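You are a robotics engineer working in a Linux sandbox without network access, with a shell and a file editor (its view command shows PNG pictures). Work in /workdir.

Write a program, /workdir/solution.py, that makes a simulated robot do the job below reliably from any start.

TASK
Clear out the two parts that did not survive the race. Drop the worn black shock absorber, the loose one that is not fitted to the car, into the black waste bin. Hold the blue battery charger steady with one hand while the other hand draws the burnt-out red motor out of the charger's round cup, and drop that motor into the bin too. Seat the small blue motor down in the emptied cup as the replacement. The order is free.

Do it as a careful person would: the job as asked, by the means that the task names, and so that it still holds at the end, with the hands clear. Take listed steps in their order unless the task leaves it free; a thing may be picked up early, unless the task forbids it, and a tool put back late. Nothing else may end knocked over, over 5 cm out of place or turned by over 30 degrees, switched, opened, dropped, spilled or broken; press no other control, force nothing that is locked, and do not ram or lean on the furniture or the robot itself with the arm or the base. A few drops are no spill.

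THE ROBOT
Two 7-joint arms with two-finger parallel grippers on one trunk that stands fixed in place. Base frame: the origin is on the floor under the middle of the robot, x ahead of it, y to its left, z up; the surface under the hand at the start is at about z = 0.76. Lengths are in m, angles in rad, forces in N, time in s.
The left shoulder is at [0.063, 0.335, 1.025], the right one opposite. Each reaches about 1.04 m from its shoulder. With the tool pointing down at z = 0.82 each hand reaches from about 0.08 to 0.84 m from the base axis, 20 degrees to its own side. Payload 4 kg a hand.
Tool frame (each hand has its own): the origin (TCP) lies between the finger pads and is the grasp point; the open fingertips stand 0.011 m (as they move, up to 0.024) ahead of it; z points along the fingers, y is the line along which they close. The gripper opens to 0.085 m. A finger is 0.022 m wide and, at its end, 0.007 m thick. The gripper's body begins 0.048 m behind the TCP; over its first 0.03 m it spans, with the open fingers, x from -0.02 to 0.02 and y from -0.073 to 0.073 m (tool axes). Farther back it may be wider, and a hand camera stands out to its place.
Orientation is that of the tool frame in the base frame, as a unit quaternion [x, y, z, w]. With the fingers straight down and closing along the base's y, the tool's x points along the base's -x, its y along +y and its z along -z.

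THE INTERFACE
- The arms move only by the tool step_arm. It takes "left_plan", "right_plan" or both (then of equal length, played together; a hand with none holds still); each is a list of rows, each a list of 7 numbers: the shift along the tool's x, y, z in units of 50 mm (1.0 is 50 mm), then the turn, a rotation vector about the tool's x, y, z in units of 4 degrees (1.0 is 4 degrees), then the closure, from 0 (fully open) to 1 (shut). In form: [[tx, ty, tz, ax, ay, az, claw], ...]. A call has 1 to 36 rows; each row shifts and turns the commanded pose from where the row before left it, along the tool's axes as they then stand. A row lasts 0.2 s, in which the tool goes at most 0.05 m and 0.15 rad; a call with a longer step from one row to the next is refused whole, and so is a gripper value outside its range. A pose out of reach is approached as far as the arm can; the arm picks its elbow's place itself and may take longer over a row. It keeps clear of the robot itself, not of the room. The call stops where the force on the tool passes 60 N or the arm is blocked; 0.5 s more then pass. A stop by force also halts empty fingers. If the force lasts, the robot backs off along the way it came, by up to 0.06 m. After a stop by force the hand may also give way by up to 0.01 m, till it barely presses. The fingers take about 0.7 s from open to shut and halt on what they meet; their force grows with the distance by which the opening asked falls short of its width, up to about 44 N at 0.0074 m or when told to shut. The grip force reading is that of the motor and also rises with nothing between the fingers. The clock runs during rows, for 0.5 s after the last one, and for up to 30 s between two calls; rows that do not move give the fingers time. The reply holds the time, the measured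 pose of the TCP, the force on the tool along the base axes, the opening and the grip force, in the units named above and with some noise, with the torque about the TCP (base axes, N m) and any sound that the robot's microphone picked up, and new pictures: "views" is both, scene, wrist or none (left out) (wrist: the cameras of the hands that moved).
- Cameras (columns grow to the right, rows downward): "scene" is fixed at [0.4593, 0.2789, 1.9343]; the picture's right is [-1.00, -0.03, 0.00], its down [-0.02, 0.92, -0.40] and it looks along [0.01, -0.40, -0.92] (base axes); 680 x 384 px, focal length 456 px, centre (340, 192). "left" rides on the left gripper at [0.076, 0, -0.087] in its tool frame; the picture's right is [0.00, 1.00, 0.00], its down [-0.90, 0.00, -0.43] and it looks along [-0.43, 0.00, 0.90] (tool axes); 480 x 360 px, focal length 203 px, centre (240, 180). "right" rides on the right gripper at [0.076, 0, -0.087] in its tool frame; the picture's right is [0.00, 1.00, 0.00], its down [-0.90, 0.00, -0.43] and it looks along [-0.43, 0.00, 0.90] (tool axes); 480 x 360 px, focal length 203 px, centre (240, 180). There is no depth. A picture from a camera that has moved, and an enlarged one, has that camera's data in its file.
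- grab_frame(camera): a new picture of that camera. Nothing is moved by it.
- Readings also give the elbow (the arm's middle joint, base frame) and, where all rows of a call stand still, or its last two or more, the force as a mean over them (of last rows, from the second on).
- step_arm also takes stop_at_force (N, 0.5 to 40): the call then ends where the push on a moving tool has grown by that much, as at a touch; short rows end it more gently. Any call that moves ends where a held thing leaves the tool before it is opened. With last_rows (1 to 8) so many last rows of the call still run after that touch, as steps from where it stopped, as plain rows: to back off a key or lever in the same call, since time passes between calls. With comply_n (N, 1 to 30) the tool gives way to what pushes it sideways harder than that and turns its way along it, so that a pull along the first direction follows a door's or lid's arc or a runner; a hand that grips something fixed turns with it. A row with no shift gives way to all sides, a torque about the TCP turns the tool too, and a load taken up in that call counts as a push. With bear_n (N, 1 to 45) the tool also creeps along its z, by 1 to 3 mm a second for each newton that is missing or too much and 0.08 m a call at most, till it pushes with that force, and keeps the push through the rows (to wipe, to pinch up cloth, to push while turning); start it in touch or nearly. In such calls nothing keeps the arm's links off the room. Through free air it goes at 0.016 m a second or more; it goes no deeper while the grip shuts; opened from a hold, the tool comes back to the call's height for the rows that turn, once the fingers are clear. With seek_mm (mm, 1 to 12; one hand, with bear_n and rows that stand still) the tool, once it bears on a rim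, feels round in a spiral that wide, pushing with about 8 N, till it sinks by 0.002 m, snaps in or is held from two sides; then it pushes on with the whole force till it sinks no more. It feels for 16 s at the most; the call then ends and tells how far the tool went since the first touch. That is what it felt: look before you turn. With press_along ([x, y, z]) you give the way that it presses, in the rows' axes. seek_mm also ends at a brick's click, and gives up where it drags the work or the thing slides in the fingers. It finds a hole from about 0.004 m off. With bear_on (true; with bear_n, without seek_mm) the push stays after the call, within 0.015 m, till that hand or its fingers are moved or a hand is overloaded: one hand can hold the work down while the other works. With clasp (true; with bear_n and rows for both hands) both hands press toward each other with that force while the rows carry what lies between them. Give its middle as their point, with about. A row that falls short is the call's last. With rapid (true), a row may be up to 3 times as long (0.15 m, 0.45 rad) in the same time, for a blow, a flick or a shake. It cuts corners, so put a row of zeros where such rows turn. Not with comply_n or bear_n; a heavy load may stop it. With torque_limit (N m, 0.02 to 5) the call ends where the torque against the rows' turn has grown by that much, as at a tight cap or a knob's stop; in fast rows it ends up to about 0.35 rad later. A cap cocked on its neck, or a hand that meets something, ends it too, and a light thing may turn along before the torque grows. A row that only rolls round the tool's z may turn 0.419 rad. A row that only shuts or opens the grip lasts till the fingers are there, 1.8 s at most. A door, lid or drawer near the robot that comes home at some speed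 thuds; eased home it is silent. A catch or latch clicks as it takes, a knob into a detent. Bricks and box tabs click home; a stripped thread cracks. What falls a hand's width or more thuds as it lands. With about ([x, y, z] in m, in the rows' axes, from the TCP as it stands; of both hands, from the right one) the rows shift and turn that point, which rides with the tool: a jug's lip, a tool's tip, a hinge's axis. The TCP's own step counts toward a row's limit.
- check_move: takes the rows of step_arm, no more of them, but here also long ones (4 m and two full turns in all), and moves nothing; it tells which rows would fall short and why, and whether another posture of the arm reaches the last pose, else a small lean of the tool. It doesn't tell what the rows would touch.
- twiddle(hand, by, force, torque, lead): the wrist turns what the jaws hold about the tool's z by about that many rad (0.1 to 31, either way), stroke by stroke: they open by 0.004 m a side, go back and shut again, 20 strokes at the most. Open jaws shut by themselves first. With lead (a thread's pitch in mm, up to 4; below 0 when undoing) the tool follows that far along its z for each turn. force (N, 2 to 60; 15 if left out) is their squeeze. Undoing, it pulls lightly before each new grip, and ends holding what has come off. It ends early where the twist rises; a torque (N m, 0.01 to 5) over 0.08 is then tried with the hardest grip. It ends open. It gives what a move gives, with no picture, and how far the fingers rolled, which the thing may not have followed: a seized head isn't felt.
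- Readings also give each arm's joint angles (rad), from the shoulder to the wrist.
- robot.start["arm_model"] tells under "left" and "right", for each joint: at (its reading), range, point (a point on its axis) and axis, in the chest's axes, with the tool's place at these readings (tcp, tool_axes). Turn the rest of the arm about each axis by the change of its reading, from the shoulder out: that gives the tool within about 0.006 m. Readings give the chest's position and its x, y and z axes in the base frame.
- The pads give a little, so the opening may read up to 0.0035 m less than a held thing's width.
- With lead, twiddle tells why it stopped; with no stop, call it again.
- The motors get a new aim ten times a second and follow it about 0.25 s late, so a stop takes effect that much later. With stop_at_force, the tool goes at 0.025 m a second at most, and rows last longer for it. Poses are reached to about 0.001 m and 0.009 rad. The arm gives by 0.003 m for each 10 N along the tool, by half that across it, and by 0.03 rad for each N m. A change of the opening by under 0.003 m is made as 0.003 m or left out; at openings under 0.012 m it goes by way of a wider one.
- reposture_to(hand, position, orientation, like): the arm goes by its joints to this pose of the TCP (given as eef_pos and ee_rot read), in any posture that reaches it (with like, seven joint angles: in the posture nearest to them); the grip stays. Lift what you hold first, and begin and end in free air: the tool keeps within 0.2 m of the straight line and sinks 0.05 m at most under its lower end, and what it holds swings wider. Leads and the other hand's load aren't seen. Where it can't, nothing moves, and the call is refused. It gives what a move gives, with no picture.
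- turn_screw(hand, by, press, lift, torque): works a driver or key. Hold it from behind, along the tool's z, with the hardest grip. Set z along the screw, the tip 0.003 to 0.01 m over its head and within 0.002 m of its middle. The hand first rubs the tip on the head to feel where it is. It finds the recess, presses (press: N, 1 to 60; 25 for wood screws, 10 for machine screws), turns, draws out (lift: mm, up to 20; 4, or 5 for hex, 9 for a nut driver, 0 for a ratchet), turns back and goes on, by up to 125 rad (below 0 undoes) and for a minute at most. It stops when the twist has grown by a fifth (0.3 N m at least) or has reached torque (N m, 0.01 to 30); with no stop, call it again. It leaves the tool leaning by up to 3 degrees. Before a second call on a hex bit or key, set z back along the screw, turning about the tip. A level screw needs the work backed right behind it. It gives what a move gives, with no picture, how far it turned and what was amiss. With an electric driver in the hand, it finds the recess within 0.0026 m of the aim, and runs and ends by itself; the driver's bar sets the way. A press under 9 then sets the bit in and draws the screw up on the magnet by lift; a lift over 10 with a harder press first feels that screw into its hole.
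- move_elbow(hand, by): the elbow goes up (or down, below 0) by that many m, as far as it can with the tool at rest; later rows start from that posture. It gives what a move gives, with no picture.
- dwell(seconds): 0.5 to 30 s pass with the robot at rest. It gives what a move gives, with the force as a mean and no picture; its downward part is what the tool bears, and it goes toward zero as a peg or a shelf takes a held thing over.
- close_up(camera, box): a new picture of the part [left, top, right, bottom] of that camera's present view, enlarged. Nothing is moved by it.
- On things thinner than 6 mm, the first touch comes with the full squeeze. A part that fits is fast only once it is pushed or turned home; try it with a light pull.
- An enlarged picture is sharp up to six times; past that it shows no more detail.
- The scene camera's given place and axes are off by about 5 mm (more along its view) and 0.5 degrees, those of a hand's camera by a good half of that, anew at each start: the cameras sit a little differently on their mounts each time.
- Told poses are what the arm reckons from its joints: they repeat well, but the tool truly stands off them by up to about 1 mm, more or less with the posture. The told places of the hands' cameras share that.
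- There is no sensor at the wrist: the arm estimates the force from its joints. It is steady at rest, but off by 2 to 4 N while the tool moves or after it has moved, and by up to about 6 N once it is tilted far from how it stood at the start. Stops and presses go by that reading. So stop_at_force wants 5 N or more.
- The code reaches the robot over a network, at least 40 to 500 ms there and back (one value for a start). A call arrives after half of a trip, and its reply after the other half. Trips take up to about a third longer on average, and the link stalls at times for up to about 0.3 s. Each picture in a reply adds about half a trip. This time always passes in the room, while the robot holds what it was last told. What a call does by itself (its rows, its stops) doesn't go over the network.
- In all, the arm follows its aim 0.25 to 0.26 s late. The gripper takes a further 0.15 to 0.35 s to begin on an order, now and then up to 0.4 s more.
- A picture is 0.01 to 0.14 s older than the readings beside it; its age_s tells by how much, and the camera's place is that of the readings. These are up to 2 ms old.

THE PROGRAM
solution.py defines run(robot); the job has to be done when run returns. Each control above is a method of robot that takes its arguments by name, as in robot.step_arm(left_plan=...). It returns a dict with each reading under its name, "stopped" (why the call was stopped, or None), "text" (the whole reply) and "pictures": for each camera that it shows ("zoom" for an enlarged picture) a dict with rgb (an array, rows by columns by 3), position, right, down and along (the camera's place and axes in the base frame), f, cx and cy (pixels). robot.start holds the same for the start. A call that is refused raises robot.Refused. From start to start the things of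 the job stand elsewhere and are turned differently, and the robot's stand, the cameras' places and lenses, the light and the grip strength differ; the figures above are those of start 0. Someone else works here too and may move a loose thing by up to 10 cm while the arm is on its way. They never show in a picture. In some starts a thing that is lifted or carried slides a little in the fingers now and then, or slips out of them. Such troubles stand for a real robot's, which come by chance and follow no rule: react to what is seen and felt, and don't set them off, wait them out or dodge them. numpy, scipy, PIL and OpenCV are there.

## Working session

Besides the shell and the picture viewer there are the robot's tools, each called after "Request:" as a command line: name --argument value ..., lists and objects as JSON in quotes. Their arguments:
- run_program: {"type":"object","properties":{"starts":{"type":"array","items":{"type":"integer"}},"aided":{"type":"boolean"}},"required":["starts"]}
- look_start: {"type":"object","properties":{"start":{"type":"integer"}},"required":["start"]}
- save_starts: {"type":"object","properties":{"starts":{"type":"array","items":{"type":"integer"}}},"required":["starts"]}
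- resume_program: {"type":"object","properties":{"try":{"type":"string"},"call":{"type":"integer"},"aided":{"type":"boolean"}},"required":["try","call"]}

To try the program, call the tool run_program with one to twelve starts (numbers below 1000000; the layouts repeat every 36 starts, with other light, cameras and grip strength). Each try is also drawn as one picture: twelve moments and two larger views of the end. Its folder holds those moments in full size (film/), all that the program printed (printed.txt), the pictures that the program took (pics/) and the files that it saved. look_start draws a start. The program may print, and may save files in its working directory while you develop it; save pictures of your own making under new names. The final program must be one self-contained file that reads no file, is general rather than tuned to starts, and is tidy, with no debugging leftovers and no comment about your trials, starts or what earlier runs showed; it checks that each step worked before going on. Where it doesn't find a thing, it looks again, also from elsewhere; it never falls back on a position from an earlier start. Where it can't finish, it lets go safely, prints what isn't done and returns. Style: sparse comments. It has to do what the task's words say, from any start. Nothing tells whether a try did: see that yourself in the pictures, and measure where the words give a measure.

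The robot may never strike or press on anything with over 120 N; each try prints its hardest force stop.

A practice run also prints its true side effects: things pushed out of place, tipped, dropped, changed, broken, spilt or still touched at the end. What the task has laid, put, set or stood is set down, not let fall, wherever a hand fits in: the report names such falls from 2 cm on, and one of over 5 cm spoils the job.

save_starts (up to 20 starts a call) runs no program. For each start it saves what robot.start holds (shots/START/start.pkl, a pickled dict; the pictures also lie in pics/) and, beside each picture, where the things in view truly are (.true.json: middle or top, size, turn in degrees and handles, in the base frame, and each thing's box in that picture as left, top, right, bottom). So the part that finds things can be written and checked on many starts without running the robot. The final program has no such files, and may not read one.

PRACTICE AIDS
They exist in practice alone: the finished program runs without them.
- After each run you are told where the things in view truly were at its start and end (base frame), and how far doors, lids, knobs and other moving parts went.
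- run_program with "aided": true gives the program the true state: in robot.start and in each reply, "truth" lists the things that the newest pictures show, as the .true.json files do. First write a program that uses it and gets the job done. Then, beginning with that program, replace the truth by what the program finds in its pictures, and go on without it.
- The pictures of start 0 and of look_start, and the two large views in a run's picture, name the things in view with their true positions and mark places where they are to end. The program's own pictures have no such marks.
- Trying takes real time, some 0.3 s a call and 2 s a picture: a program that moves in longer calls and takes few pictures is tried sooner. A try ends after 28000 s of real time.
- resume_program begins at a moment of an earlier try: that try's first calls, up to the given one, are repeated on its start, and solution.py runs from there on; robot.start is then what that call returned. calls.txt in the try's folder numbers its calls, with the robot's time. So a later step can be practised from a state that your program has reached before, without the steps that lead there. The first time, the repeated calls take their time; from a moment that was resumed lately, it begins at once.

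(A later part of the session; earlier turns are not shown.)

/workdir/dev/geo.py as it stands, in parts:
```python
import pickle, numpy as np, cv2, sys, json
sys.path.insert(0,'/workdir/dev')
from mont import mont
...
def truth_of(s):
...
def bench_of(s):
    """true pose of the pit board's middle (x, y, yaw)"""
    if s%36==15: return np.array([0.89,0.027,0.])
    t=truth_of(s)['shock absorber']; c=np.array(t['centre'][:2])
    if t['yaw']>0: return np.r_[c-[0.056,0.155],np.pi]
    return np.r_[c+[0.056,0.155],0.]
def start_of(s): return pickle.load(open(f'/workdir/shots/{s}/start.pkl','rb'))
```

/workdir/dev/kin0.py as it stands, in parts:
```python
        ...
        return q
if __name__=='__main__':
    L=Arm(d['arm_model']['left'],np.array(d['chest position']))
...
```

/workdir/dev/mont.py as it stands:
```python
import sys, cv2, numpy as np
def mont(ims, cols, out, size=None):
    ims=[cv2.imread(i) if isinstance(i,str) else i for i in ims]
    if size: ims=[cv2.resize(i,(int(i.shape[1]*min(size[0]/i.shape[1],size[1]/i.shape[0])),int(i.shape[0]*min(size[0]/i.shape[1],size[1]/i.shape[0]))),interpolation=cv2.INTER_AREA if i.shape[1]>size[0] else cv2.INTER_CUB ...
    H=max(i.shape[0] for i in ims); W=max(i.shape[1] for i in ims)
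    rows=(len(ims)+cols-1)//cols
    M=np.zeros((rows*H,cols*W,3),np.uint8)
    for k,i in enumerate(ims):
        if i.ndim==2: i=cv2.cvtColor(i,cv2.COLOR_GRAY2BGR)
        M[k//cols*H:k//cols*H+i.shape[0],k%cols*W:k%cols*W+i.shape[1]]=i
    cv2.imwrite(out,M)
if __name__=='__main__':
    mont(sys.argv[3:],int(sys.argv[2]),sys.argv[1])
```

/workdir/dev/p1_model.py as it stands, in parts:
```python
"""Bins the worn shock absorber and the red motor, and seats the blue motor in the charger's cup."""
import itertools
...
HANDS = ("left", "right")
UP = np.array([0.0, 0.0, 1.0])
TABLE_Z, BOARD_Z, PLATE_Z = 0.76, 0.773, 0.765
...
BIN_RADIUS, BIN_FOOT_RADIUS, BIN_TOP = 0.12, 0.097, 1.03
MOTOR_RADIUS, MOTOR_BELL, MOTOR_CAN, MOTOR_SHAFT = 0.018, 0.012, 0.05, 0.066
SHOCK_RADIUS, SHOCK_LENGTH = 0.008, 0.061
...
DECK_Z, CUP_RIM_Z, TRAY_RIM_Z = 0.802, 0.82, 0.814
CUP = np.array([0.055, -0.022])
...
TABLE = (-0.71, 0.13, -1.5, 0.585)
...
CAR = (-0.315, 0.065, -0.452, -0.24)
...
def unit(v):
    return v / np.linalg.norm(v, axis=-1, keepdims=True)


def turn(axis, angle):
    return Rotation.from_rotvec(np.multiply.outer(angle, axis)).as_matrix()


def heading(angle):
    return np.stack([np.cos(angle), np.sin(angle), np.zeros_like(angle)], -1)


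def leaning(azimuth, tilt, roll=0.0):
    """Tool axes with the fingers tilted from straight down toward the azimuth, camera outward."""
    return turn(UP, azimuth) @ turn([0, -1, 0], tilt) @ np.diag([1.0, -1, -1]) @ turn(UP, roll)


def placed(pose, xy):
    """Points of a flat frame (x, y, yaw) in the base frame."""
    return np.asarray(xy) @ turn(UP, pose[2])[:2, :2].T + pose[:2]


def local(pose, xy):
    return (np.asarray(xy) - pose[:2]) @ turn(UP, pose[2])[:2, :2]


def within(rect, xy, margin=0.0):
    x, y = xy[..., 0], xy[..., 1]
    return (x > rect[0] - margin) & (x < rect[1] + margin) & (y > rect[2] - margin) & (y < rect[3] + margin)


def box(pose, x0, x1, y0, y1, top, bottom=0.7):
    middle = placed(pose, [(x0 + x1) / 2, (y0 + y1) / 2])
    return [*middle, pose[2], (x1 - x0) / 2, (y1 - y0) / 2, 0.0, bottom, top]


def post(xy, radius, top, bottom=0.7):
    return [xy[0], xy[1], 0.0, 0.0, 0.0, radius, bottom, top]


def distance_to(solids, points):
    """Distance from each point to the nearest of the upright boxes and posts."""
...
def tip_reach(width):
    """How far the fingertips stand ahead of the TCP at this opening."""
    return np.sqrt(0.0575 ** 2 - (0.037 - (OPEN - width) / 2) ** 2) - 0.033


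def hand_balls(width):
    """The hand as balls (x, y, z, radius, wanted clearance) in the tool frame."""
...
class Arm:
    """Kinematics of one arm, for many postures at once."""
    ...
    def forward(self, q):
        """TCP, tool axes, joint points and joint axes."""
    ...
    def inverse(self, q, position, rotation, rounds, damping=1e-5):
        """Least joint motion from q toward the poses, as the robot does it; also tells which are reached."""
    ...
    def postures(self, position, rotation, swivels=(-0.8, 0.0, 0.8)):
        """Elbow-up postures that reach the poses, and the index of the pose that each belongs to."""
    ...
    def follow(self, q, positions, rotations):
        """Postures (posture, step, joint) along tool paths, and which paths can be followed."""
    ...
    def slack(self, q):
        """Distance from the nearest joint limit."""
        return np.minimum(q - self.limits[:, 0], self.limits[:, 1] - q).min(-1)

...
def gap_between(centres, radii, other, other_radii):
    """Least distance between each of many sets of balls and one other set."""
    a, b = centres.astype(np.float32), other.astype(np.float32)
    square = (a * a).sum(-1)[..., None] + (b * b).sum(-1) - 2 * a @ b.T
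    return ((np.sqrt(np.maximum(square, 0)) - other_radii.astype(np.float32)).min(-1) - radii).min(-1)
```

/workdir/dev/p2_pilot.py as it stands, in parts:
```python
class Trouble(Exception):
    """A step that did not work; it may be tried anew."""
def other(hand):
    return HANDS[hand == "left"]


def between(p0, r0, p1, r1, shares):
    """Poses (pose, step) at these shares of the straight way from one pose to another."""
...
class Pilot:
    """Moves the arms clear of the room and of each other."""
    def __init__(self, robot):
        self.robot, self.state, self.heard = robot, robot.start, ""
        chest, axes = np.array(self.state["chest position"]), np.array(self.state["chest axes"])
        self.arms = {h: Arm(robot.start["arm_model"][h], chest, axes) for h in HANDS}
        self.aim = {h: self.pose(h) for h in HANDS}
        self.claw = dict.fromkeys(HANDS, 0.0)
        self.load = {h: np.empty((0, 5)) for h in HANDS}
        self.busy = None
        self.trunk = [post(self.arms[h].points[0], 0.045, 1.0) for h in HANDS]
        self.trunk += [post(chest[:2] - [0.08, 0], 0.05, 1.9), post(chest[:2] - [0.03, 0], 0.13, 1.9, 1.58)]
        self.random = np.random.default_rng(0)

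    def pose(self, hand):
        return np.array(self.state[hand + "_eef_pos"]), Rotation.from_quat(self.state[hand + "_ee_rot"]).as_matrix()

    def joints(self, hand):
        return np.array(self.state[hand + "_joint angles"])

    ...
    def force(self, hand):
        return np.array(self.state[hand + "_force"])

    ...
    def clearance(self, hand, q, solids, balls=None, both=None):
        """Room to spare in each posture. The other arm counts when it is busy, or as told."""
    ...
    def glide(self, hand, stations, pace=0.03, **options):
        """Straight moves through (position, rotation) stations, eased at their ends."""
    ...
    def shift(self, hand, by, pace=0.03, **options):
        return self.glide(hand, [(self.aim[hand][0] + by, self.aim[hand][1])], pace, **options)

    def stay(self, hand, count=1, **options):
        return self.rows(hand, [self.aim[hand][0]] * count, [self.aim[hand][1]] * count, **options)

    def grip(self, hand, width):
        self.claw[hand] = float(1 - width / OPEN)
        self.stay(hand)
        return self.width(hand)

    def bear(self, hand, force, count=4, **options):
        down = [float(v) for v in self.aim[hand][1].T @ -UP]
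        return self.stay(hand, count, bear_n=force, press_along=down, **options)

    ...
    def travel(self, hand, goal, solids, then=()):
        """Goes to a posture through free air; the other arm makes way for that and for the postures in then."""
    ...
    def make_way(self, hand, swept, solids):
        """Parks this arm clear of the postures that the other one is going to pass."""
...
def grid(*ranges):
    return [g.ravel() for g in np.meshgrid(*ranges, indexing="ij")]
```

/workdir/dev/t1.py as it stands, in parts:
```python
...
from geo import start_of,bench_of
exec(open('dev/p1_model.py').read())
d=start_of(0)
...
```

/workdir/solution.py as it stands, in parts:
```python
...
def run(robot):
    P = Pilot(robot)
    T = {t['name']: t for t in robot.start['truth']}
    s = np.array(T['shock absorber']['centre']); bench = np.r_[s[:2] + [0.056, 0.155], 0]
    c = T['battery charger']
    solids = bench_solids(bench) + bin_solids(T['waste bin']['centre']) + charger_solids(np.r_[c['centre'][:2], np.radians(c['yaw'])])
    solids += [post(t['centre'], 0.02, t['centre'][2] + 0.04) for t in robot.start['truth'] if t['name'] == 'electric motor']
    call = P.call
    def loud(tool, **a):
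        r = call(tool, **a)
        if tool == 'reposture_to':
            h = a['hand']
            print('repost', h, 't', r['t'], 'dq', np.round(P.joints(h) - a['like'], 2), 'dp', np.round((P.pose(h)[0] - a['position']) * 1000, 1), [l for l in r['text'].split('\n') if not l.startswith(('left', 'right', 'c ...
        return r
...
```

View /workdir/v/a.png

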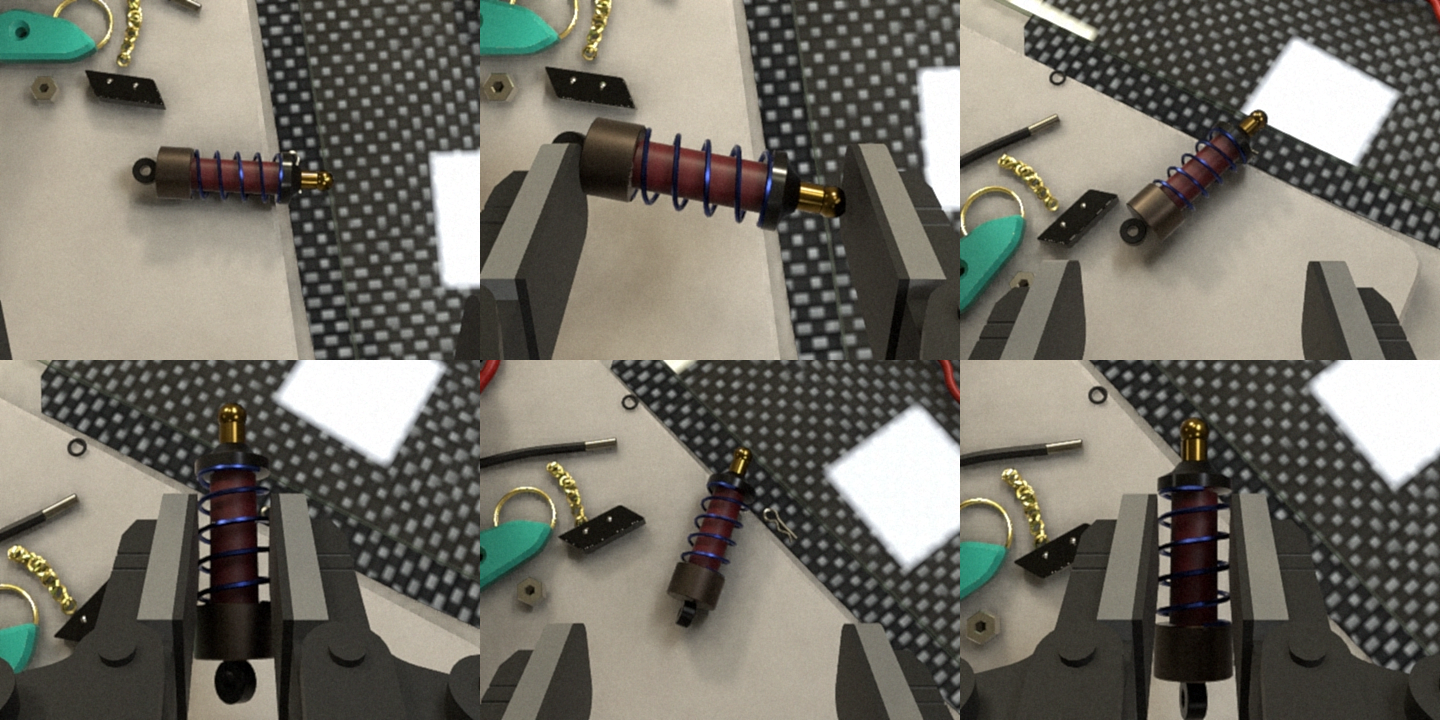

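```bash
cd /workdir && cat > dev/p4_job.py <<'EOF'


class Slipped(Trouble):
    """The held thing has left the fingers."""


def tip_drop(rotation, width):
    """How far the lowest corner of the fingertips lies under the TCP."""
    return -rotation[..., 2, 2] * tip_reach(width) + 0.011 * np.abs(rotation[..., 2, 0])


def motor_solids(motor):
    base, axis = motor
    if axis[2] > 0.9:
        return [post(base, MOTOR_RADIUS, base[2] + MOTOR_CAN), post(base, 0.005, base[2] + MOTOR_SHAFT)]
    pose = np.r_[base[:2], np.arctan2(axis[1], axis[0])]
    return [box(pose, 0, MOTOR_CAN, -MOTOR_RADIUS, MOTOR_RADIUS, base[2] + MOTOR_RADIUS + max(0, axis[2]) * MOTOR_CAN)]


def shock_solids(shock):
    middle, axis = shock
    return [post(middle + axis * along, radius, middle[2] + radius) for along, radius in
            ((-0.027, 0.003), (-0.018, 0.008), (-0.009, 0.007), (0, 0.007), (0.009, 0.007), (0.016, 0.007), (0.027, 0.003))]


class Reach:
    """One way for a hand to come to a pose along its fingers."""

    def __init__(self, hand, index, position, rotation, width, trail, merit):
        self.hand, self.index, self.position, self.rotation = hand, index, position, rotation
        self.width, self.trail, self.merit = width, trail, merit
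        self.ready = position - rotation[:, 2] * STAND_OFF


STAND_OFF = 0.075


class Job:
    def __init__(self, robot):
        self.pilot = Pilot(robot)
        self.sight = Sight(self.pilot)
        self.held = dict.fromkeys(HANDS)

    def solids(self, without=()):
        shapes = {"bench": bench_solids, "bin": bin_solids, "charger": charger_solids,
                  "red": motor_solids, "blue": motor_solids, "shock": shock_solids}
        return [solid for name, pose in self.sight.known.items()
                if name not in without and name not in self.held.values() for solid in shapes[name](pose)]

    def reaches(self, hand, position, rotation, width, merit, solids, load=None, lift=0.0, most=40):
        """The best ways to these poses, with the postures from the stand-off point on."""
        pilot, arm = self.pilot, self.pilot.arms[hand]
        balls = hand_balls(width)
        centres = position[:, None] + balls[:, :3] @ rotation.transpose(0, 2, 1)
        fits = np.flatnonzero((distance_to(solids, centres) - balls[:, 3] - balls[:, 4]).min(1) > 0)
        q, index = arm.postures(position[fits], rotation[fits], (-1.0, -0.5, 0.0, 0.5, 1.0))
        index = fits[index]
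        good = arm.slack(q) > 0.12
        q, index = q[good], index[good]
        if not len(q):
            return []
        wide = balls[balls[:, 3] > 0.01]
        room = pilot.clearance(hand, q, solids, wide)
        score = (merit[index] + 40 * np.minimum(room, 0.03) + 2 * np.minimum(arm.slack(q), 0.45)
                 - 0.12 * np.linalg.norm(q - pilot.joints(hand), axis=1) - 0.1 * q[:, 2] ** 2)
        best = [k for k in np.argsort(-score) if room[k] > 0][:12 * most]
        if not best:
            return []
        q, index, score = q[best], index[best], score[best]
        p, r, shares = position[index], rotation[index], np.linspace(0.2, 1, 5)
        back, good = arm.follow(q, *between(p, r, p - r[:, :, 2] * STAND_OFF, r, shares))
        good &= (pilot.clearance(hand, back, solids, balls).min(1) > 0) & (arm.slack(back).min(1) > 0.08)
        trail = np.concatenate([back[:, ::-1], q[:, None]], 1)
        if lift:
            up, free = arm.follow(q, *between(p, r, p + UP * lift, r, shares))
            good &= free & (pilot.clearance(hand, up, solids, wide).min(1) > 0) & (arm.slack(up).min(1) > 0.05)
            trail = np.concatenate([trail, up], 1)
        picks = np.flatnonzero(good)
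        picks = picks[np.sort(np.unique(index[picks], return_index=True)[1])][:most]
        return [Reach(hand, index[k], p[k], r[k], width, trail[k], score[k]) for k in picks]

    def come_to(self, reach):
        """Brings the hand to the stand-off point. True if it was there already, but for a small step."""
        pilot, hand = self.pilot, reach.hand
        p, r = pilot.aim[hand]
        near = np.linalg.norm(p - reach.ready) < 0.04 and Rotation.from_matrix(r.T @ reach.rotation).magnitude() < 0.4
        if abs(pilot.width(hand) - reach.width) > 0.003:
            pilot.grip(hand, reach.width)
        if near and np.abs(pilot.joints(hand) - reach.trail[0]).max() < 0.15:
            pilot.glide(hand, [(reach.ready, reach.rotation)])
        else:
            pilot.travel(hand, reach.trail[0], self.solids(), reach.trail[1:])
            pilot.glide(hand, [(reach.ready, reach.rotation)])
        return near

    def close_in(self, name, plan):
        """Goes to the stand-off point of the best reach, looks from there and plans anew until the plan holds."""
        hands = HANDS
        for _ in range(6):
            reaches = plan(hands) or plan(HANDS)
            if not reaches:
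                raise Trouble(f"no hand can get at the {NAMES[name]}")
            reach = max(reaches, key=lambda r: r.merit + self.at_hand(r))
            if self.come_to(reach) and hands != HANDS:
                return reach
            hands = (reach.hand,)
            self.sight.inspect(name, reach.hand)
        raise Trouble(f"the {NAMES[name]} keeps moving")

    def at_hand(self, reach):
        p, r = self.pilot.aim[reach.hand]
        return 0.5 * (np.linalg.norm(p - reach.ready) < 0.04
                      and Rotation.from_matrix(r.T @ reach.rotation).magnitude() < 0.4)

    def go_in(self, reach):
        pilot, hand = self.pilot, reach.hand
        pilot.glide(hand, [(reach.position, reach.rotation)], 0.02, stop_at_force=9)
        if np.linalg.norm(pilot.pose(hand)[0] - reach.position) > 0.005:
            pilot.glide(hand, [(reach.ready, reach.rotation)])
            raise Trouble("the fingers met something on their way in")

    def take(self, name, reach, thickness, load):
        """Goes in and grips; load is the thing as balls (x, y, z, radius) in the base frame."""
        pilot, hand = self.pilot, reach.hand
        self.go_in(reach)
        width = pilot.grip(hand, 0)
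        if not thickness[0] < width < thickness[1]:
            pilot.grip(hand, reach.width)
            pilot.glide(hand, [(reach.ready, reach.rotation)])
            raise Trouble(f"the grip missed the {NAMES[name]}")
        p, r = pilot.aim[hand]
        pilot.load[hand] = np.array([[*((ball[:3] - p) @ r), ball[3], 0.002] for ball in np.array(load)])
        self.held[hand] = name

    def check_hold(self, hand, stopped=None):
        pilot = self.pilot
        if pilot.width(hand) < 0.004 or (stopped and "left the" in stopped):
            name = self.let_go(hand)
            self.sight.lost(name, pilot.pose(hand)[0])
            raise Slipped(f"the {NAMES[name]} slipped out of the fingers")
        if stopped:
            raise Trouble(f"the {hand} arm was stopped: {stopped}")

    def let_go(self, hand):
        name, self.held[hand] = self.held[hand], None
        self.pilot.load[hand] = np.empty((0, 5))
        return name

    def carry(self, hand, position, rotation, merit, solids):
        """Carries the held thing to one of the poses, low and over open bench where it can. Returns which."""
        pilot, arm, random = self.pilot, self.pilot.arms[hand], self.pilot.random
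        q, index = arm.postures(position, rotation)
        room = pilot.clearance(hand, q, solids)
        score = merit[index] + 30 * np.minimum(room, 0.03) + 2 * np.minimum(arm.slack(q), 0.4)
        good = (room > 0) & (arm.slack(q) > 0.12)
        if not good.any():
            raise Trouble(f"the {hand} hand cannot bring the {NAMES[self.held[hand]]} there")
        q, index, score = q[good], index[good], score[good]
        p0, r0 = pilot.aim[hand]
        twist = Rotation.from_matrix(r0.T @ rotation[index]).as_rotvec()
        odds = np.exp(3 * (score - 0.5 * np.linalg.norm(twist, axis=1)))
        count = 500
        pick = random.choice(len(q), count, p=odds / odds.sum())
        p3, r3 = position[index[pick]], rotation[index[pick]]
        spread = 0.3 * np.linalg.norm((p3 - p0)[:, :2], axis=1, keepdims=True)
        p1 = p0 + (p3 - p0) * random.uniform(0, 0.9, (count, 1))
        p1[:, :2] += random.normal(size=(count, 2)) * spread * random.uniform(0, 1, (count, 1))
        p1[:, 2] = p0[2] + random.exponential(0.03, count)
        p2 = p1.copy()
        p2[:, 2] = np.maximum(p1[:, 2], p3[:, 2])
        shares = np.sort(random.uniform(0, 1, (count, 2)))
        r1, r2 = (r0 @ Rotation.from_rotvec(twist[pick] * shares[:, k, None]).as_matrix() for k in (0, 1))
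        stations = [(np.tile(p0, (count, 1)), np.tile(r0, (count, 1, 1))), (p1, r1), (p2, r2), (p3, r3)]
        legs = [between(*a, *b, np.arange(1, 15) / 14) for a, b in itertools.pairwise(stations)]
        path, turned = (np.concatenate(part, 1) for part in zip(*legs))
        trail, good = arm.follow(np.tile(pilot.joints(hand), (count, 1)), path, turned)
        room = pilot.clearance(hand, trail, solids)
        travelled = np.linalg.norm(path - p0, axis=2)
        good &= (room > np.minimum(pilot.clearance(hand, pilot.joints(hand), solids) - 0.002 + 0.2 * travelled, 0)).all(1)
        good &= arm.slack(trail[:, 3:]).min(1) > 0.06
        steps = np.linalg.norm(np.diff(path, axis=1), axis=2)
        worth = (merit[index[pick]] + 2 * np.minimum(arm.slack(trail[:, -1]), 0.4) + 20 * np.minimum(room[:, -1], 0.03)
                 + 40 * np.minimum(room + 0.3 * np.maximum(0, 0.1 - travelled), 0.025).min(1)
                 - (steps * self.fall_risk(path[:, 1:])).sum(1) - 0.2 * np.linalg.norm(twist[pick], axis=1))
        if good.any():
            k = np.flatnonzero(good)[np.argmax(worth[good])]
            if pilot.busy is None:
                pilot.make_way(other(hand), trail[k], self.solids())
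            self.check_hold(hand, pilot.glide(hand, [(p[k], r[k]) for p, r in stations[1:]], 0.035))
            return index[pick[k]]
        k = np.argmax(score - 0.2 * np.linalg.norm(q - pilot.joints(hand), axis=1))
        try:
            pilot.travel(hand, q[k], solids)
        finally:
            self.check_hold(hand)
        return index[k]

    def fall_risk(self, points):
        """Cost per metre of carrying a thing here: a fall is worse from high up, on other things or near an edge."""
        known = self.sight.known
        xy = local(known["bench"], points[..., :2])
        bad = ~within(TABLE, xy, -0.08) | within(CAR, xy, 0.06) | within((-0.07, 0.13, -0.14, 0.05), xy, 0.02)
        bad |= within((-0.085, 0.085, -0.075, 0.075), local(known["charger"], points[..., :2]), 0.03)
        over_bin = np.linalg.norm(points[..., :2] - known["bin"], axis=-1) < BIN_RADIUS - 0.02
        return 0.5 + ~over_bin * (points[..., 2] - TABLE_Z) * (6 + 30 * bad)

    def drop_poses(self):
        azimuth, tilt, roll, inward = grid(np.radians(np.arange(-180, 180, 15)), np.radians(np.arange(0, 91, 15)),
                                           [0, np.pi], [0, 0.025, 0.05])
        position = np.r_[self.sight.known["bin"], BIN_TOP + 0.065] - heading(azimuth) * inward[:, None]
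        return position, leaning(azimuth, tilt, roll), -25 * inward - 0.6 * np.abs(tilt - 0.45)

    def reaches_bin(self, hand):
        position, rotation, _ = self.drop_poses()
        q, _ = self.pilot.arms[hand].postures(position, rotation, (0.0,))
        return bool(np.any((self.pilot.arms[hand].slack(q) > 0.15)
                           & (self.pilot.clearance(hand, q, self.solids(), both=False) > 0.005)))

    def throw_away(self, hand):
        pilot, sight = self.pilot, self.sight
        for _ in range(4):
            self.carry(hand, *self.drop_poses(), self.solids())
            sight.inspect("bin", hand)
            if np.linalg.norm(pilot.pose(hand)[0][:2] - sight.known["bin"]) < 0.065:
                break
        else:
            raise Trouble("the bin keeps moving")
        self.check_hold(hand)
        pilot.heard = ""
        pilot.grip(hand, 0.07)
        name = self.let_go(hand)
        del sight.known[name]
        pilot.stay(hand, 2)
        sight.inspect("bin", hand)

    def motor_grips(self, motor, roll=(0, np.pi)):
        """Tool poses that grip the can near its top, and their tilt and roll in the motor's own frame."""
        base, axis = motor
        if axis[2] > 0.9:
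            azimuth, tilt, roll = grid(np.radians(np.arange(-180, 180, 10)), np.radians(np.arange(0, 71, 5)), roll)
            rotation = leaning(azimuth, tilt, roll)
        else:
            tilt, roll = grid(np.radians(np.arange(20, 161, 5)), roll)
            side = unit(np.cross(axis, UP))
            rotation = np.array([np.cross(side, axis), side, axis]).T @ leaning(0 * tilt + np.pi, tilt, roll)
            rotation = rotation if rotation[len(tilt) // 2, 2, 2] < 0 else turn(axis, np.pi) @ rotation
        position = base + axis * 0.0395 - rotation[:, :, 2] * (tip_reach(2 * MOTOR_RADIUS) - 0.013)
        if axis[2] <= 0.9:
            floor = base[2] - MOTOR_RADIUS + 0.003
            position[:, 2] = np.maximum(position[:, 2], floor + tip_drop(rotation, 2 * MOTOR_RADIUS))
        return position, rotation, tilt, roll

    def motor_reaches(self, name, hand, usable=None, most=40):
        position, rotation, tilt, roll = self.motor_grips(self.sight.known[name])
        merit = -1.2 * np.abs(np.arccos(-rotation[:, 2, 2]) - 0.35) - 0.3 * (rotation[:, 2, 0] < -0.1)
        keep = np.ones(len(tilt), bool) if usable is None else usable(tilt, roll)
        return self.reaches(hand, position[keep], rotation[keep], 0.06, merit[keep], self.solids(), lift=0.05, most=most)

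    def take_motor(self, name, reach):
        base, axis = self.sight.known[name]
        self.take(name, reach, (0.031, 0.039), [[*(base + axis * h), 0.02] for h in (0.015, 0.035)])

    def hold_reaches(self, hand):
        """Pinches on the walls of the charger's battery tray, with the fingertips just over its deck."""
        charger, spots = self.sight.known["charger"], []
        spots += [(-0.0735, 0.038, np.pi / 2), (0.0735, 0.04, np.pi / 2)]
        spots += [(x, y, 0.0) for x in (-0.052, -0.025, 0.0, 0.03) for y in (0.0665, 0.0095)]
        spot, tilt, roll = grid(np.arange(len(spots)), np.radians(np.arange(-65, 66, 5)), [0, np.pi])
        spots = np.array(spots)[spot]
        rotation = leaning(charger[2] + spots[:, 2], tilt, roll)
        position = np.c_[placed(charger, spots[:, :2]), DECK_Z + 0.002 + tip_drop(rotation, 0)]
        position[:, :2] -= rotation[:, :2, 2] * (tip_reach(0) - 0.004)
        merit = -np.abs(tilt) - 0.3 * (rotation[:, 2, 0] < -0.1) + 6 * np.linalg.norm(spots[:, :2] - CUP, axis=1)
        return self.reaches(hand, position, rotation, 0.022, merit, self.solids(), most=60)

    def paired_holds(self, hands):
        """Holds that leave the other hand room to draw the red motor."""
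        found = []
        for hand in hands:
            mate, pilot = other(hand), self.pilot
            draws = self.motor_reaches("red", mate, most=150) if self.reaches_bin(mate) else []
            if not draws:
                continue
            centres, radii, _ = pilot.arms[mate].body(np.vstack([d.trail[[0, 5, -1]] for d in draws]), hand_balls(0.06))
            merits = np.array([d.merit for d in draws])
            for hold in self.hold_reaches(hand):
                body, body_radii, _ = pilot.arms[hand].body(hold.trail[-1], hand_balls(0.003))
                gap = gap_between(centres, radii, body[0], body_radii).reshape(-1, 3).min(1)
                if gap.max() > 0.022:
                    hold.merit += (merits + 40 * np.minimum(gap, 0.06))[gap > 0.022].max()
                    found.append(hold)
        return found

    def draw_red(self):
        pilot, sight = self.pilot, self.sight
        hold = self.close_in("charger", self.paired_holds)
        holder, hand = hold.hand, other(hold.hand)
        self.go_in(hold)
        try:
            if not 0.001 < pilot.grip(holder, 0) < 0.008:
                raise Trouble("the grip missed the charger's tray")
            pilot.bear(holder, 14, bear_on=True)
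            pilot.busy = holder
            self.take_motor("red", self.close_in("red", lambda _: self.motor_reaches("red", hand)))
            self.check_hold(hand, pilot.shift(hand, UP * 0.05, 0.01))
        finally:
            pilot.busy = None
            pilot.grip(holder, hold.width)
            pilot.glide(holder, [(hold.ready, hold.rotation)])
        return hand

    def in_cup(self, name):
        base, axis = self.sight.known[name]
        return (axis[2] > 0.98 and abs(base[2] - DECK_Z) < 0.006
                and np.linalg.norm(base[:2] - placed(self.sight.known["charger"], CUP)) < 0.008)

    def clear_red(self):
        if self.in_cup("red"):
            hand = self.draw_red()
        else:
            reach = self.close_in("red", lambda hands: [r for h in hands if self.reaches_bin(h)
                                                        for r in self.motor_reaches("red", h)])
            hand = reach.hand
            self.take_motor("red", reach)
            self.check_hold(hand, self.pilot.shift(hand, UP * 0.04, 0.015))
        self.throw_away(hand)

    def seat_reaches(self, hand):
        """Ways to stand at the cup with a seated motor between the fingers, and their tilt and roll."""
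        cup = (np.r_[placed(self.sight.known["charger"], CUP), DECK_Z], UP)
        position, rotation, tilt, roll = self.motor_grips(cup)
        reaches = self.reaches(hand, position, rotation, 0.055, 0 * tilt, self.solids(("blue",)), lift=0.05, most=1000)
        return {(round(tilt[r.index], 2), round(roll[r.index], 2)) for r in reaches}

    def blue_reaches(self, hands):
        found = []
        for hand in hands:
            seats = self.seat_reaches(hand)
            found += self.motor_reaches("blue", hand, lambda tilt, roll: np.array(
                [(round(t, 2), round(r, 2)) in seats for t, r in zip(tilt, roll)]))
        return found

    def seat_poses(self, hand, base, axis, height):
        """Tool poses that hold the motor (base and axis in the tool frame) upright over the cup."""
        upright = Rotation.align_vectors([UP], [axis])[0].as_matrix()
        rotation = turn(UP, np.radians(np.arange(0, 360, 5))) @ upright
        return np.r_[placed(self.sight.known["charger"], CUP), height] - rotation @ base, rotation

    def seat_blue(self):
        pilot, sight = self.pilot, self.sight
        reach = self.close_in("blue", self.blue_reaches)
        hand = reach.hand
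        self.take_motor("blue", reach)
        p, r = pilot.aim[hand]
        base, axis = (sight.known["blue"][0] - p) @ r, sight.known["blue"][1] @ r
        base[1] = 0
        self.check_hold(hand, pilot.shift(hand, UP * 0.04, 0.015))
        position, rotation = self.seat_poses(hand, base, axis, DECK_Z)
        seats = self.reaches(hand, position, rotation, 0.055, np.zeros(len(position)), self.solids(), lift=0.05, most=72)
        if not seats:
            raise Trouble("the hand cannot reach the cup")
        self.carry(hand, np.array([s.position + UP * 0.05 for s in seats]), np.array([s.rotation for s in seats]),
                   np.array([s.merit for s in seats]), self.solids())
        sight.inspect("charger", hand)
        base, axis = sight.in_hand(hand, base, axis)
        r = pilot.aim[hand][1]
        r = Rotation.align_vectors([UP], [r @ axis])[0].as_matrix() @ r
        seated = np.r_[placed(sight.known["charger"], CUP), DECK_Z] - r @ base
        self.check_hold(hand, pilot.glide(hand, [(seated + UP * 0.028, r)], 0.015))
        sight.inspect("charger", hand)
        pilot.shift(hand, -UP * 0.035, 0.01, stop_at_force=8)
        self.check_hold(hand)
        print("seat", pilot.pose(hand)[0] - seated, pilot.force(hand))
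        pilot.grip(hand, 0.055)
        self.let_go(hand)
        pilot.shift(hand, -r[:, 2] * STAND_OFF, 0.02)
        sight.inspect("blue", hand)
        if not self.in_cup("blue"):
            raise Trouble("the blue motor is not down in the cup")

    def shock_reaches(self, hands):
        middle, axis = self.sight.known["shock"]
        skew, tilt, roll, along = grid(np.radians(np.arange(-55, 56, 5)), np.radians(np.arange(-65, 66, 5)),
                                       [0, np.pi], [-0.004, 0.002])
        rotation = leaning(np.arctan2(axis[1], axis[0]) + skew, tilt, roll)
        position = middle + axis * along[:, None] - rotation[:, :, 2] * (tip_reach(0.016) - 0.005)
        position[:, 2] = middle[2] - SHOCK_RADIUS + 0.0015 + tip_drop(rotation, 0.016)
        merit = -3 * skew ** 2 - 0.8 * np.abs(tilt) - 0.3 * (rotation[:, 2, 0] < -0.1)
        found = []
        for hand in [h for h in hands if self.reaches_bin(h)]:
            for width in (0.036, 0.046, 0.056):
                found += self.reaches(hand, position, rotation, width, merit, self.solids(), lift=0.04, most=10)
        return found

    def clear_shock(self):
        reach = self.close_in("shock", self.shock_reaches)
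        middle, _ = self.sight.known["shock"]
        axis = np.cross(reach.rotation[:, 1], UP)
        self.take("shock", reach, (0.009, 0.025), [[*(middle + axis * s), 0.01] for s in (-0.024, 0, 0.024)])
        self.check_hold(reach.hand, self.pilot.shift(reach.hand, UP * 0.04, 0.015))
        self.throw_away(reach.hand)


NAMES = {"red": "red motor", "blue": "blue motor", "shock": "shock absorber", "bin": "waste bin",
         "charger": "charger", "bench": "bench"}
EOF
cat > dev/aided.py <<'EOF'


import pickle, traceback, time
LOG = []


class Sight:
    def __init__(self, pilot):
        self.pilot = pilot; self.known = {}
        T = {t['name']: t for t in pilot.robot.start['truth']}
        s = T['shock absorber']; c = np.array(s['centre'][:2])
        self.known['bench'] = np.array([0.89, 0.027, 0]) if abs(s['yaw']) < 45 else np.r_[c - [0.056, 0.155], np.pi] if s['yaw'] > 0 else np.r_[c + [0.056, 0.155], 0]
        self.gone = set()
        self.absorb(pilot.robot.start['truth'], True)

    def absorb(self, truth, first=False):
        for t in truth:
            n = t['name']
            if n == 'waste bin': new, n = np.array(t['centre'][:2]), 'bin'
            elif n == 'battery charger': new, n = np.r_[t['centre'][:2], np.radians(t['yaw'])], 'charger'
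            elif n == 'shock absorber': new, n = (np.array(t['centre']), heading(np.radians(t['yaw']))), 'shock'
            elif n == 'electric motor':
                c = np.array(t['centre'])
                axis = UP
                if t['tilt'] > 20:
                    sh = min([u for u in truth if u['name'] == 'motor shaft'], key=lambda u: np.linalg.norm(c - u['centre']), default=None)
                    if sh is None or np.linalg.norm(c - sh['centre']) > 0.02: print('   no shaft', t); continue
                    axis = np.array(sh['axis'], float)
                if first: n = 'red' if c[2] > 0.82 else 'blue'
                else:
                    ns = [k for k in ('red', 'blue') if k in self.known]
                    if np.linalg.norm(c[:2] - self.known['bin']) < 0.11 and c[2] < 0.9:
                        if 'red' in self.known: print('   motor in bin'); 
                        continue
                    n = min(ns, key=lambda k: np.linalg.norm(self.known[k][0] - c))
                new = (c - axis * 0.027, axis)
            else: continue
            if not first and n not in self.known: continue
            if n in self.known:
                a, b = (np.ravel(v)[:2] for v in (self.known[n], new))
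                if np.linalg.norm(a - b) > 0.008 and n not in self.job.held.values(): print('   MOVED', n, a, '->', t['centre'], t['yaw'], t['tilt'], 't', self.pilot.state['t'])
            self.known[n] = new

    def snap(self, tag, cam, box=None):
        r = self.pilot.call('close_up', camera=cam, box=box) if box else self.pilot.call('grab_frame', camera=cam)
        LOG.append(dict(tag=tag, cam=cam, pic=r['pictures']['zoom' if box else cam], truth=r['truth'], held=dict(self.job.held), bench=self.known['bench'],
                        state={k: v for k, v in self.pilot.state.items() if k not in ('pictures', 'text', 'truth')}))
        self.absorb(r['truth'])

    def inspect(self, name, hand):
        self.snap(name, hand)
        if name == 'bin': self.snap(name, 'scene')
        elif name == 'charger': self.snap(name, hand, [100, 90, 380, 300])
        else: self.snap(name, hand, [160, 120, 320, 240])

    def lost(self, name, where):
        self.pilot.call('dwell', seconds=2)
        print('   LOST', name, where, self.pilot.state['t'])
        self.known[name] = (where, UP)
        self.snap('lost', 'scene')
        for h in HANDS: self.snap('lost', h)

    def in_hand(self, hand, base, axis):
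        p, r = self.pilot.pose(hand)
        b = (self.known['blue'][0] - p) @ r
        t = [t for t in LOG[-1]['truth'] if t['name'] == 'electric motor' and np.linalg.norm(t['centre'] - p) < 0.06]
        print('   in hand', np.round((self.known['blue'][0] - p - r @ base) * 1000, 1), t and t[0]['tilt'])
        return b, axis


def run(robot):
    job = Job(robot); job.sight.job = job
    call = job.pilot.call
    def loud(tool, **a):
        r = call(tool, **a)
        extra = [l for l in r['text'].split('\n') if l and not l.startswith(('left_', 'right_', 'chest', 't:', 'truth', 'left joints', 'right joints')) and 'cx and cy' not in l]
        if extra: print('   #', tool, job.pilot.state['t'], extra)
        return r
    job.pilot.call = loud
    try:
        for step in (job.clear_red, job.seat_blue, job.clear_shock):
            for attempt in range(3):
                try:
                    step(); print(step.__name__, 'ok', job.pilot.state['t'], round(time.process_time())); break
                except Trouble as e:
                    print(step.__name__, 'TROUBLE', e, job.pilot.state['t'])
                    if any(job.held.values()): return
    finally:
        pickle.dump(LOG, open('log.pkl', 'wb'))
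EOF
cat dev/p1_model.py dev/p2_pilot.py dev/p4_job.py dev/aided.py > solution.py
cat > dev/fake.py <<'EOF'
"""Kinematic stand-in for the robot, to test the planner offline."""
import sys,time,copy; sys.path.insert(0,'/workdir/dev')
from geo import start_of,bench_of,truth_of
src=''.join(open('/workdir/dev/'+f).read() for f in ('p1_model.py','p2_pilot.py','p4_job.py'))
exec(src)
class Fake:
    class Refused(Exception): pass
    def __init__(s,n):
        s.start=start_of(n); s.n=n
        s.A={h:Arm(s.start['arm_model'][h],np.array(s.start['chest position']),np.array(s.start['chest axes'])) for h in HANDS}
        s.q={h:np.array(s.start[h+'_joint angles']) for h in HANDS}; s.w={h:0.085 for h in HANDS}
        s.cmd={h:[v[0] for v in s.A[h].forward(s.q[h])[:2]] for h in HANDS}; s.calls=0; s.minroom=9
    def reply(s,stopped=None):
        d={'stopped':stopped,'text':'','t':s.calls}; s.calls+=1
        for h in HANDS:
            p,r,_,_=s.A[h].forward(s.q[h])
            d.update({h+'_eef_pos':p[0],h+'_ee_rot':Rotation.from_matrix(r[0]).as_quat(),h+'_joint angles':s.q[h],h+'_width':s.w[h],h+'_force':[0,0,0]})
        return d
    def step_arm(s,left_plan=None,right_plan=None,**k):
        h='left' if left_plan else 'right'; plan=left_plan or right_plan
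        for i,row in enumerate(plan):
            assert np.linalg.norm(row[:3])<=1.0 and np.radians(4*np.linalg.norm(row[3:6]))<=0.15, row
            p,r=s.cmd[h]; p=p+r@np.array(row[:3])*0.05; r=r@Rotation.from_rotvec(np.radians(4*np.array(row[3:6]))).as_matrix(); s.cmd[h]=[p,r]
            q,ok=s.A[h].inverse(s.q[h][None],p[None],r[None],4); s.q[h]=q[0]
            if not ok[0]: print('      SHORT',h,q[0].round(2))
            s.w[h]=0.085*(1-row[6])
            if row[6]==1: s.w[h]=s.thick
        return s.reply()
    def reposture_to(s,hand,position,orientation,like):
        s.q[hand]=np.array(like); s.cmd[hand]=[np.array(position),Rotation.from_quat(orientation).as_matrix()]
        return s.reply()
class Sight:
    def __init__(s,pilot):
        n=pilot.robot.n; T=truth_of(n); c=T['battery charger']; s.pilot=pilot
        s.known={'bench':bench_of(n),'bin':np.array(T['waste bin']['centre'][:2]),'charger':np.r_[c['centre'][:2],np.radians(c['yaw'])],
          'red':(np.array(T['red']['centre'])-UP*0.027,UP),'blue':(np.array(T['blue']['centre'])-UP*0.027,UP),
          'shock':(np.array(T['shock absorber']['centre']),heading(np.radians(T['shock absorber']['yaw'])))}
        s.seated=False
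    def inspect(s,name,hand):
        s.pilot.robot.thick={'charger':0.004 if 'red' in s.known else 0.036,'red':0.036,'blue':0.036,'shock':0.016}.get(name,s.pilot.robot.__dict__.get('thick'))
        if name=='blue' and s.seated: s.known['blue']=(np.r_[placed(s.known['charger'],CUP),DECK_Z],UP)
    def in_hand(s,hand,b,a): s.seated=True; return b,a
def desc(r):
    z=r.rotation[:,2]
    return f"{r.hand[0]} az{np.degrees(np.arctan2(z[1],z[0])):.0f} t{np.degrees(np.arccos(-z[2])):.0f}{'v' if r.rotation[2,0]<-0.05 else ''} w{r.width*1000:.0f} m{r.merit:.1f}"
if __name__=='__main__':
    import builtins
    for n in (map(int,sys.argv[1:]) if len(sys.argv)>1 else range(36)):
        t=time.time(); job=Job(Fake(n)); out=[]
        gi=job.go_in
        job.go_in=lambda r:(out.append(desc(r)),gi(r))
        print=lambda *a:None if a[0]=='seat' else builtins.print(*a)
        for step in (job.clear_red,job.seat_blue,job.clear_shock):
            try: step()
            except Trouble as e: out.append(f'!!{step.__name__}: {e}'); job.let_go('left'); job.let_go('right')
        print(n,' | '.join(out),f'calls {job.pilot.robot.calls} {time.time()-t:.0f}s')
EOF
export OMP_NUM_THREADS=1; python3 dev/fake.py $(seq 0 17) > /tmp/f1.txt 2>&1 & python3 dev/fake.py $(seq 18 35) > /tmp/f2.txt 2>&1; wait; cat /tmp/f1.txt /tmp/f2.txt
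```

```text
<string>:700: RuntimeWarning: invalid value encountered in arccos
0 !!clear_red: no hand can get at the charger | l az-10 t20 w60 m1.5 | !!seat_blue: the left hand cannot bring the blue motor there | l az-65 t45 w36 m0.2 calls 19 13s
1 !!clear_red: no hand can get at the charger | l az-70 t20 w60 m1.6 | !!seat_blue: the left hand cannot bring the blue motor there | l az-65 t45 w36 m0.2 calls 18 11s
2 !!clear_red: no hand can get at the charger | l az-30 t25 w60 m1.5 | !!seat_blue: the left hand cannot bring the blue motor there | l az-65 t40 w36 m0.3 calls 18 13s
3 !!clear_red: no hand can get at the charger | l az-50 t20 w60 m1.6 | !!seat_blue: the left hand cannot bring the blue motor there | r az60 t25 w46 m0.5 calls 18 12s
4 !!clear_red: no hand can get at the charger | l az0 t50 w60 m0.9 | !!seat_blue: the left hand cannot bring the blue motor there | l az-60 t55 w36 m-0.2 calls 20 7s
5 !!clear_red: no hand can get at the charger | l az20 t70 w60 m-0.2 | !!seat_blue: the left hand cannot bring the blue motor there | l az-65 t55 w36 m-0.0 calls 20 12s
6 !!clear_red: no hand can get at the charger | l az0 t25 w60 m1.4 | !!seat_blue: the left hand cannot bring the blue motor there | r az55 t35 w36 m-0.3 calls 18 9s
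7 !!clear_red: no hand can get at the charger | l az-10 t25 w60 m1.4 | !!seat_blue: the left hand cannot bring the blue motor there | l az-60 t50 w36 m-0.0 calls 18 10s
8 !!clear_red: no hand can get at the charger | r az-120 t25v w60 m1.1 | !!seat_blue: the right hand cannot bring the blue motor there | r az0 t0 w56 m2.1 calls 18 10s
9 !!clear_red: no hand can get at the charger | l az-30 t40 w60 m1.1 | !!seat_blue: the left hand cannot bring the blue motor there | l az-55 t55 w46 m-0.4 calls 20 10s
10 !!clear_red: no hand can get at the charger | l az-50 t20 w60 m1.6 | !!seat_blue: the left hand cannot bring the blue motor there | r az60 t35 w36 m-0.1 calls 19 13s
11 !!clear_red: no hand can get at the charger | l az-20 t20 w60 m1.6 | !!seat_blue: the left hand cannot bring the blue motor there | l az-60 t55 w36 m-0.2 calls 18 12s
12 !!clear_red: no hand can get at the charger | l az40 t35 w60 m1.3 | !!seat_blue: the left hand cannot bring the blue motor there | r az60 t30 w36 m0.3 calls 20 13s
13 !!clear_red: no hand can get at the charger | l az20 t25 w60 m1.5 | !!seat_blue: the left hand cannot bring the blue motor there | l az-65 t50 w36 m0.1 calls 18 14s
14 !!clear_red: no hand can get at the charger | l az20 t20 w60 m1.6 | !!seat_blue: the left hand cannot bring the blue motor there | r az65 t30 w36 m0.3 calls 18 14s
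15 !!clear_red: no hand can get at the charger | l az30 t50 w60 m0.6 | !!seat_blue: the left hand cannot bring the blue motor there | !!clear_shock: no hand can get at the shock absorber calls 9 11s
16 !!clear_red: no hand can get at the charger | l az-20 t25 w60 m1.5 | !!seat_blue: the left hand cannot bring the blue motor there | l az-65 t40 w36 m0.3 calls 18 10s
17 !!clear_red: no hand can get at the charger | l az-50 t25v w60 m0.8 | !!seat_blue: the left hand cannot bring the blue motor there | l az0 t0 w56 m2.1 calls 20 13s
<string>:700: RuntimeWarning: invalid value encountered in arccos
18 !!clear_red: no hand can get at the charger | l az10 t25 w60 m1.5 | !!seat_blue: the left hand cannot bring the blue motor there | l az-65 t50 w36 m0.1 calls 18 13s
19 !!clear_red: no hand can get at the charger | l az20 t40 w60 m0.9 | !!seat_blue: the left hand cannot bring the blue motor there | l az-70 t45 w36 m0.3 calls 22 13s
20 !!clear_red: no hand can get at the charger | l az10 t45 w60 m0.7 | !!seat_blue: the left hand cannot bring the blue motor there | r az60 t30 w36 m0.3 calls 20 14s
21 !!clear_red: no hand can get at the charger | l az-30 t20 w60 m1.6 | !!seat_blue: the left hand cannot bring the blue motor there | l az-65 t35 w36 m0.3 calls 18 11s
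22 !!clear_red: no hand can get at the charger | l az0 t40 w60 m0.6 | !!seat_blue: the left hand cannot bring the blue motor there | l az-65 t45 w36 m0.2 calls 18 12s
23 !!clear_red: no hand can get at the charger | l az-40 t25 w60 m1.5 | !!seat_blue: the left hand cannot bring the blue motor there | l az-55 t55 w46 m-0.4 calls 21 12s
24 !!clear_red: no hand can get at the charger | l az-70 t20 w60 m1.6 | !!seat_blue: the left hand cannot bring the blue motor there | l az-65 t45 w36 m0.2 calls 17 13s
25 !!clear_red: no hand can get at the charger | l az-80 t20 w60 m1.6 | !!seat_blue: the left hand cannot bring the blue motor there | l az-65 t45 w36 m0.2 calls 18 12s
26 !!clear_red: no hand can get at the charger | l az0 t40 w60 m0.5 | !!seat_blue: the left hand cannot bring the blue motor there | l az-65 t40 w36 m0.2 calls 19 12s
27 !!clear_red: no hand can get at the charger | l az30 t65 w60 m0.3 | !!seat_blue: the left hand cannot bring the blue motor there | l az-60 t50 w36 m-0.0 calls 21 10s
28 !!clear_red: no hand can get at the charger | l az30 t30 w60 m1.3 | !!seat_blue: the left hand cannot bring the blue motor there | l az-65 t40 w36 m0.3 calls 18 13s
29 !!clear_red: no hand can get at the charger | l az30 t60 w60 m0.0 | !!seat_blue: the left hand cannot bring the blue motor there | l az55 t25 w56 m0.4 calls 21 11s
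30 !!clear_red: no hand can get at the charger | l az-70 t20 w60 m1.6 | !!seat_blue: the left hand cannot bring the blue motor there | l az-65 t45 w36 m0.2 calls 18 13s
31 !!clear_red: no hand can get at the charger | l az-40 t20 w60 m1.6 | !!seat_blue: the left hand cannot bring the blue motor there | l az-65 t45 w36 m0.2 calls 19 12s
32 !!clear_red: no hand can get at the charger | l az20 t35 w60 m1.3 | !!seat_blue: the left hand cannot bring the blue motor there | l az-65 t45 w36 m0.2 calls 18 12s
33 !!clear_red: no hand can get at the charger | l az-80 t20 w60 m1.6 | !!seat_blue: the left hand cannot bring the blue motor there | l az-65 t40 w36 m0.3 calls 18 12s
34 !!clear_red: no hand can get at the charger | l az-20 t25 w60 m1.5 | !!seat_blue: the left hand cannot bring the blue motor there | l az-65 t45 w36 m0.2 calls 20 13s
35 !!clear_red: no hand can get at the charger | l az-10 t50 w60 m0.9 | !!seat_blue: the left hand cannot bring the blue motor there | l az-45 t55 w56 m-1.1 calls 19 8s
```

```bash
cd /workdir && cat > dev/t2.py <<'EOF'
exec(open('dev/fake.py').read().split("if __name__")[0])
job=Job(Fake(0))
for h in HANDS:
    print(job.reaches_bin(h), len(job.motor_reaches('red',h)), len(job.hold_reaches(h)))
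r=job.hold_reaches('right'); print([desc(x) for x in r[:10]])
EOF
python3 dev/t2.py
```

```text
True 40 0
True 40 0
[]<string>:700: RuntimeWarning: invalid value encountered in arccos
```

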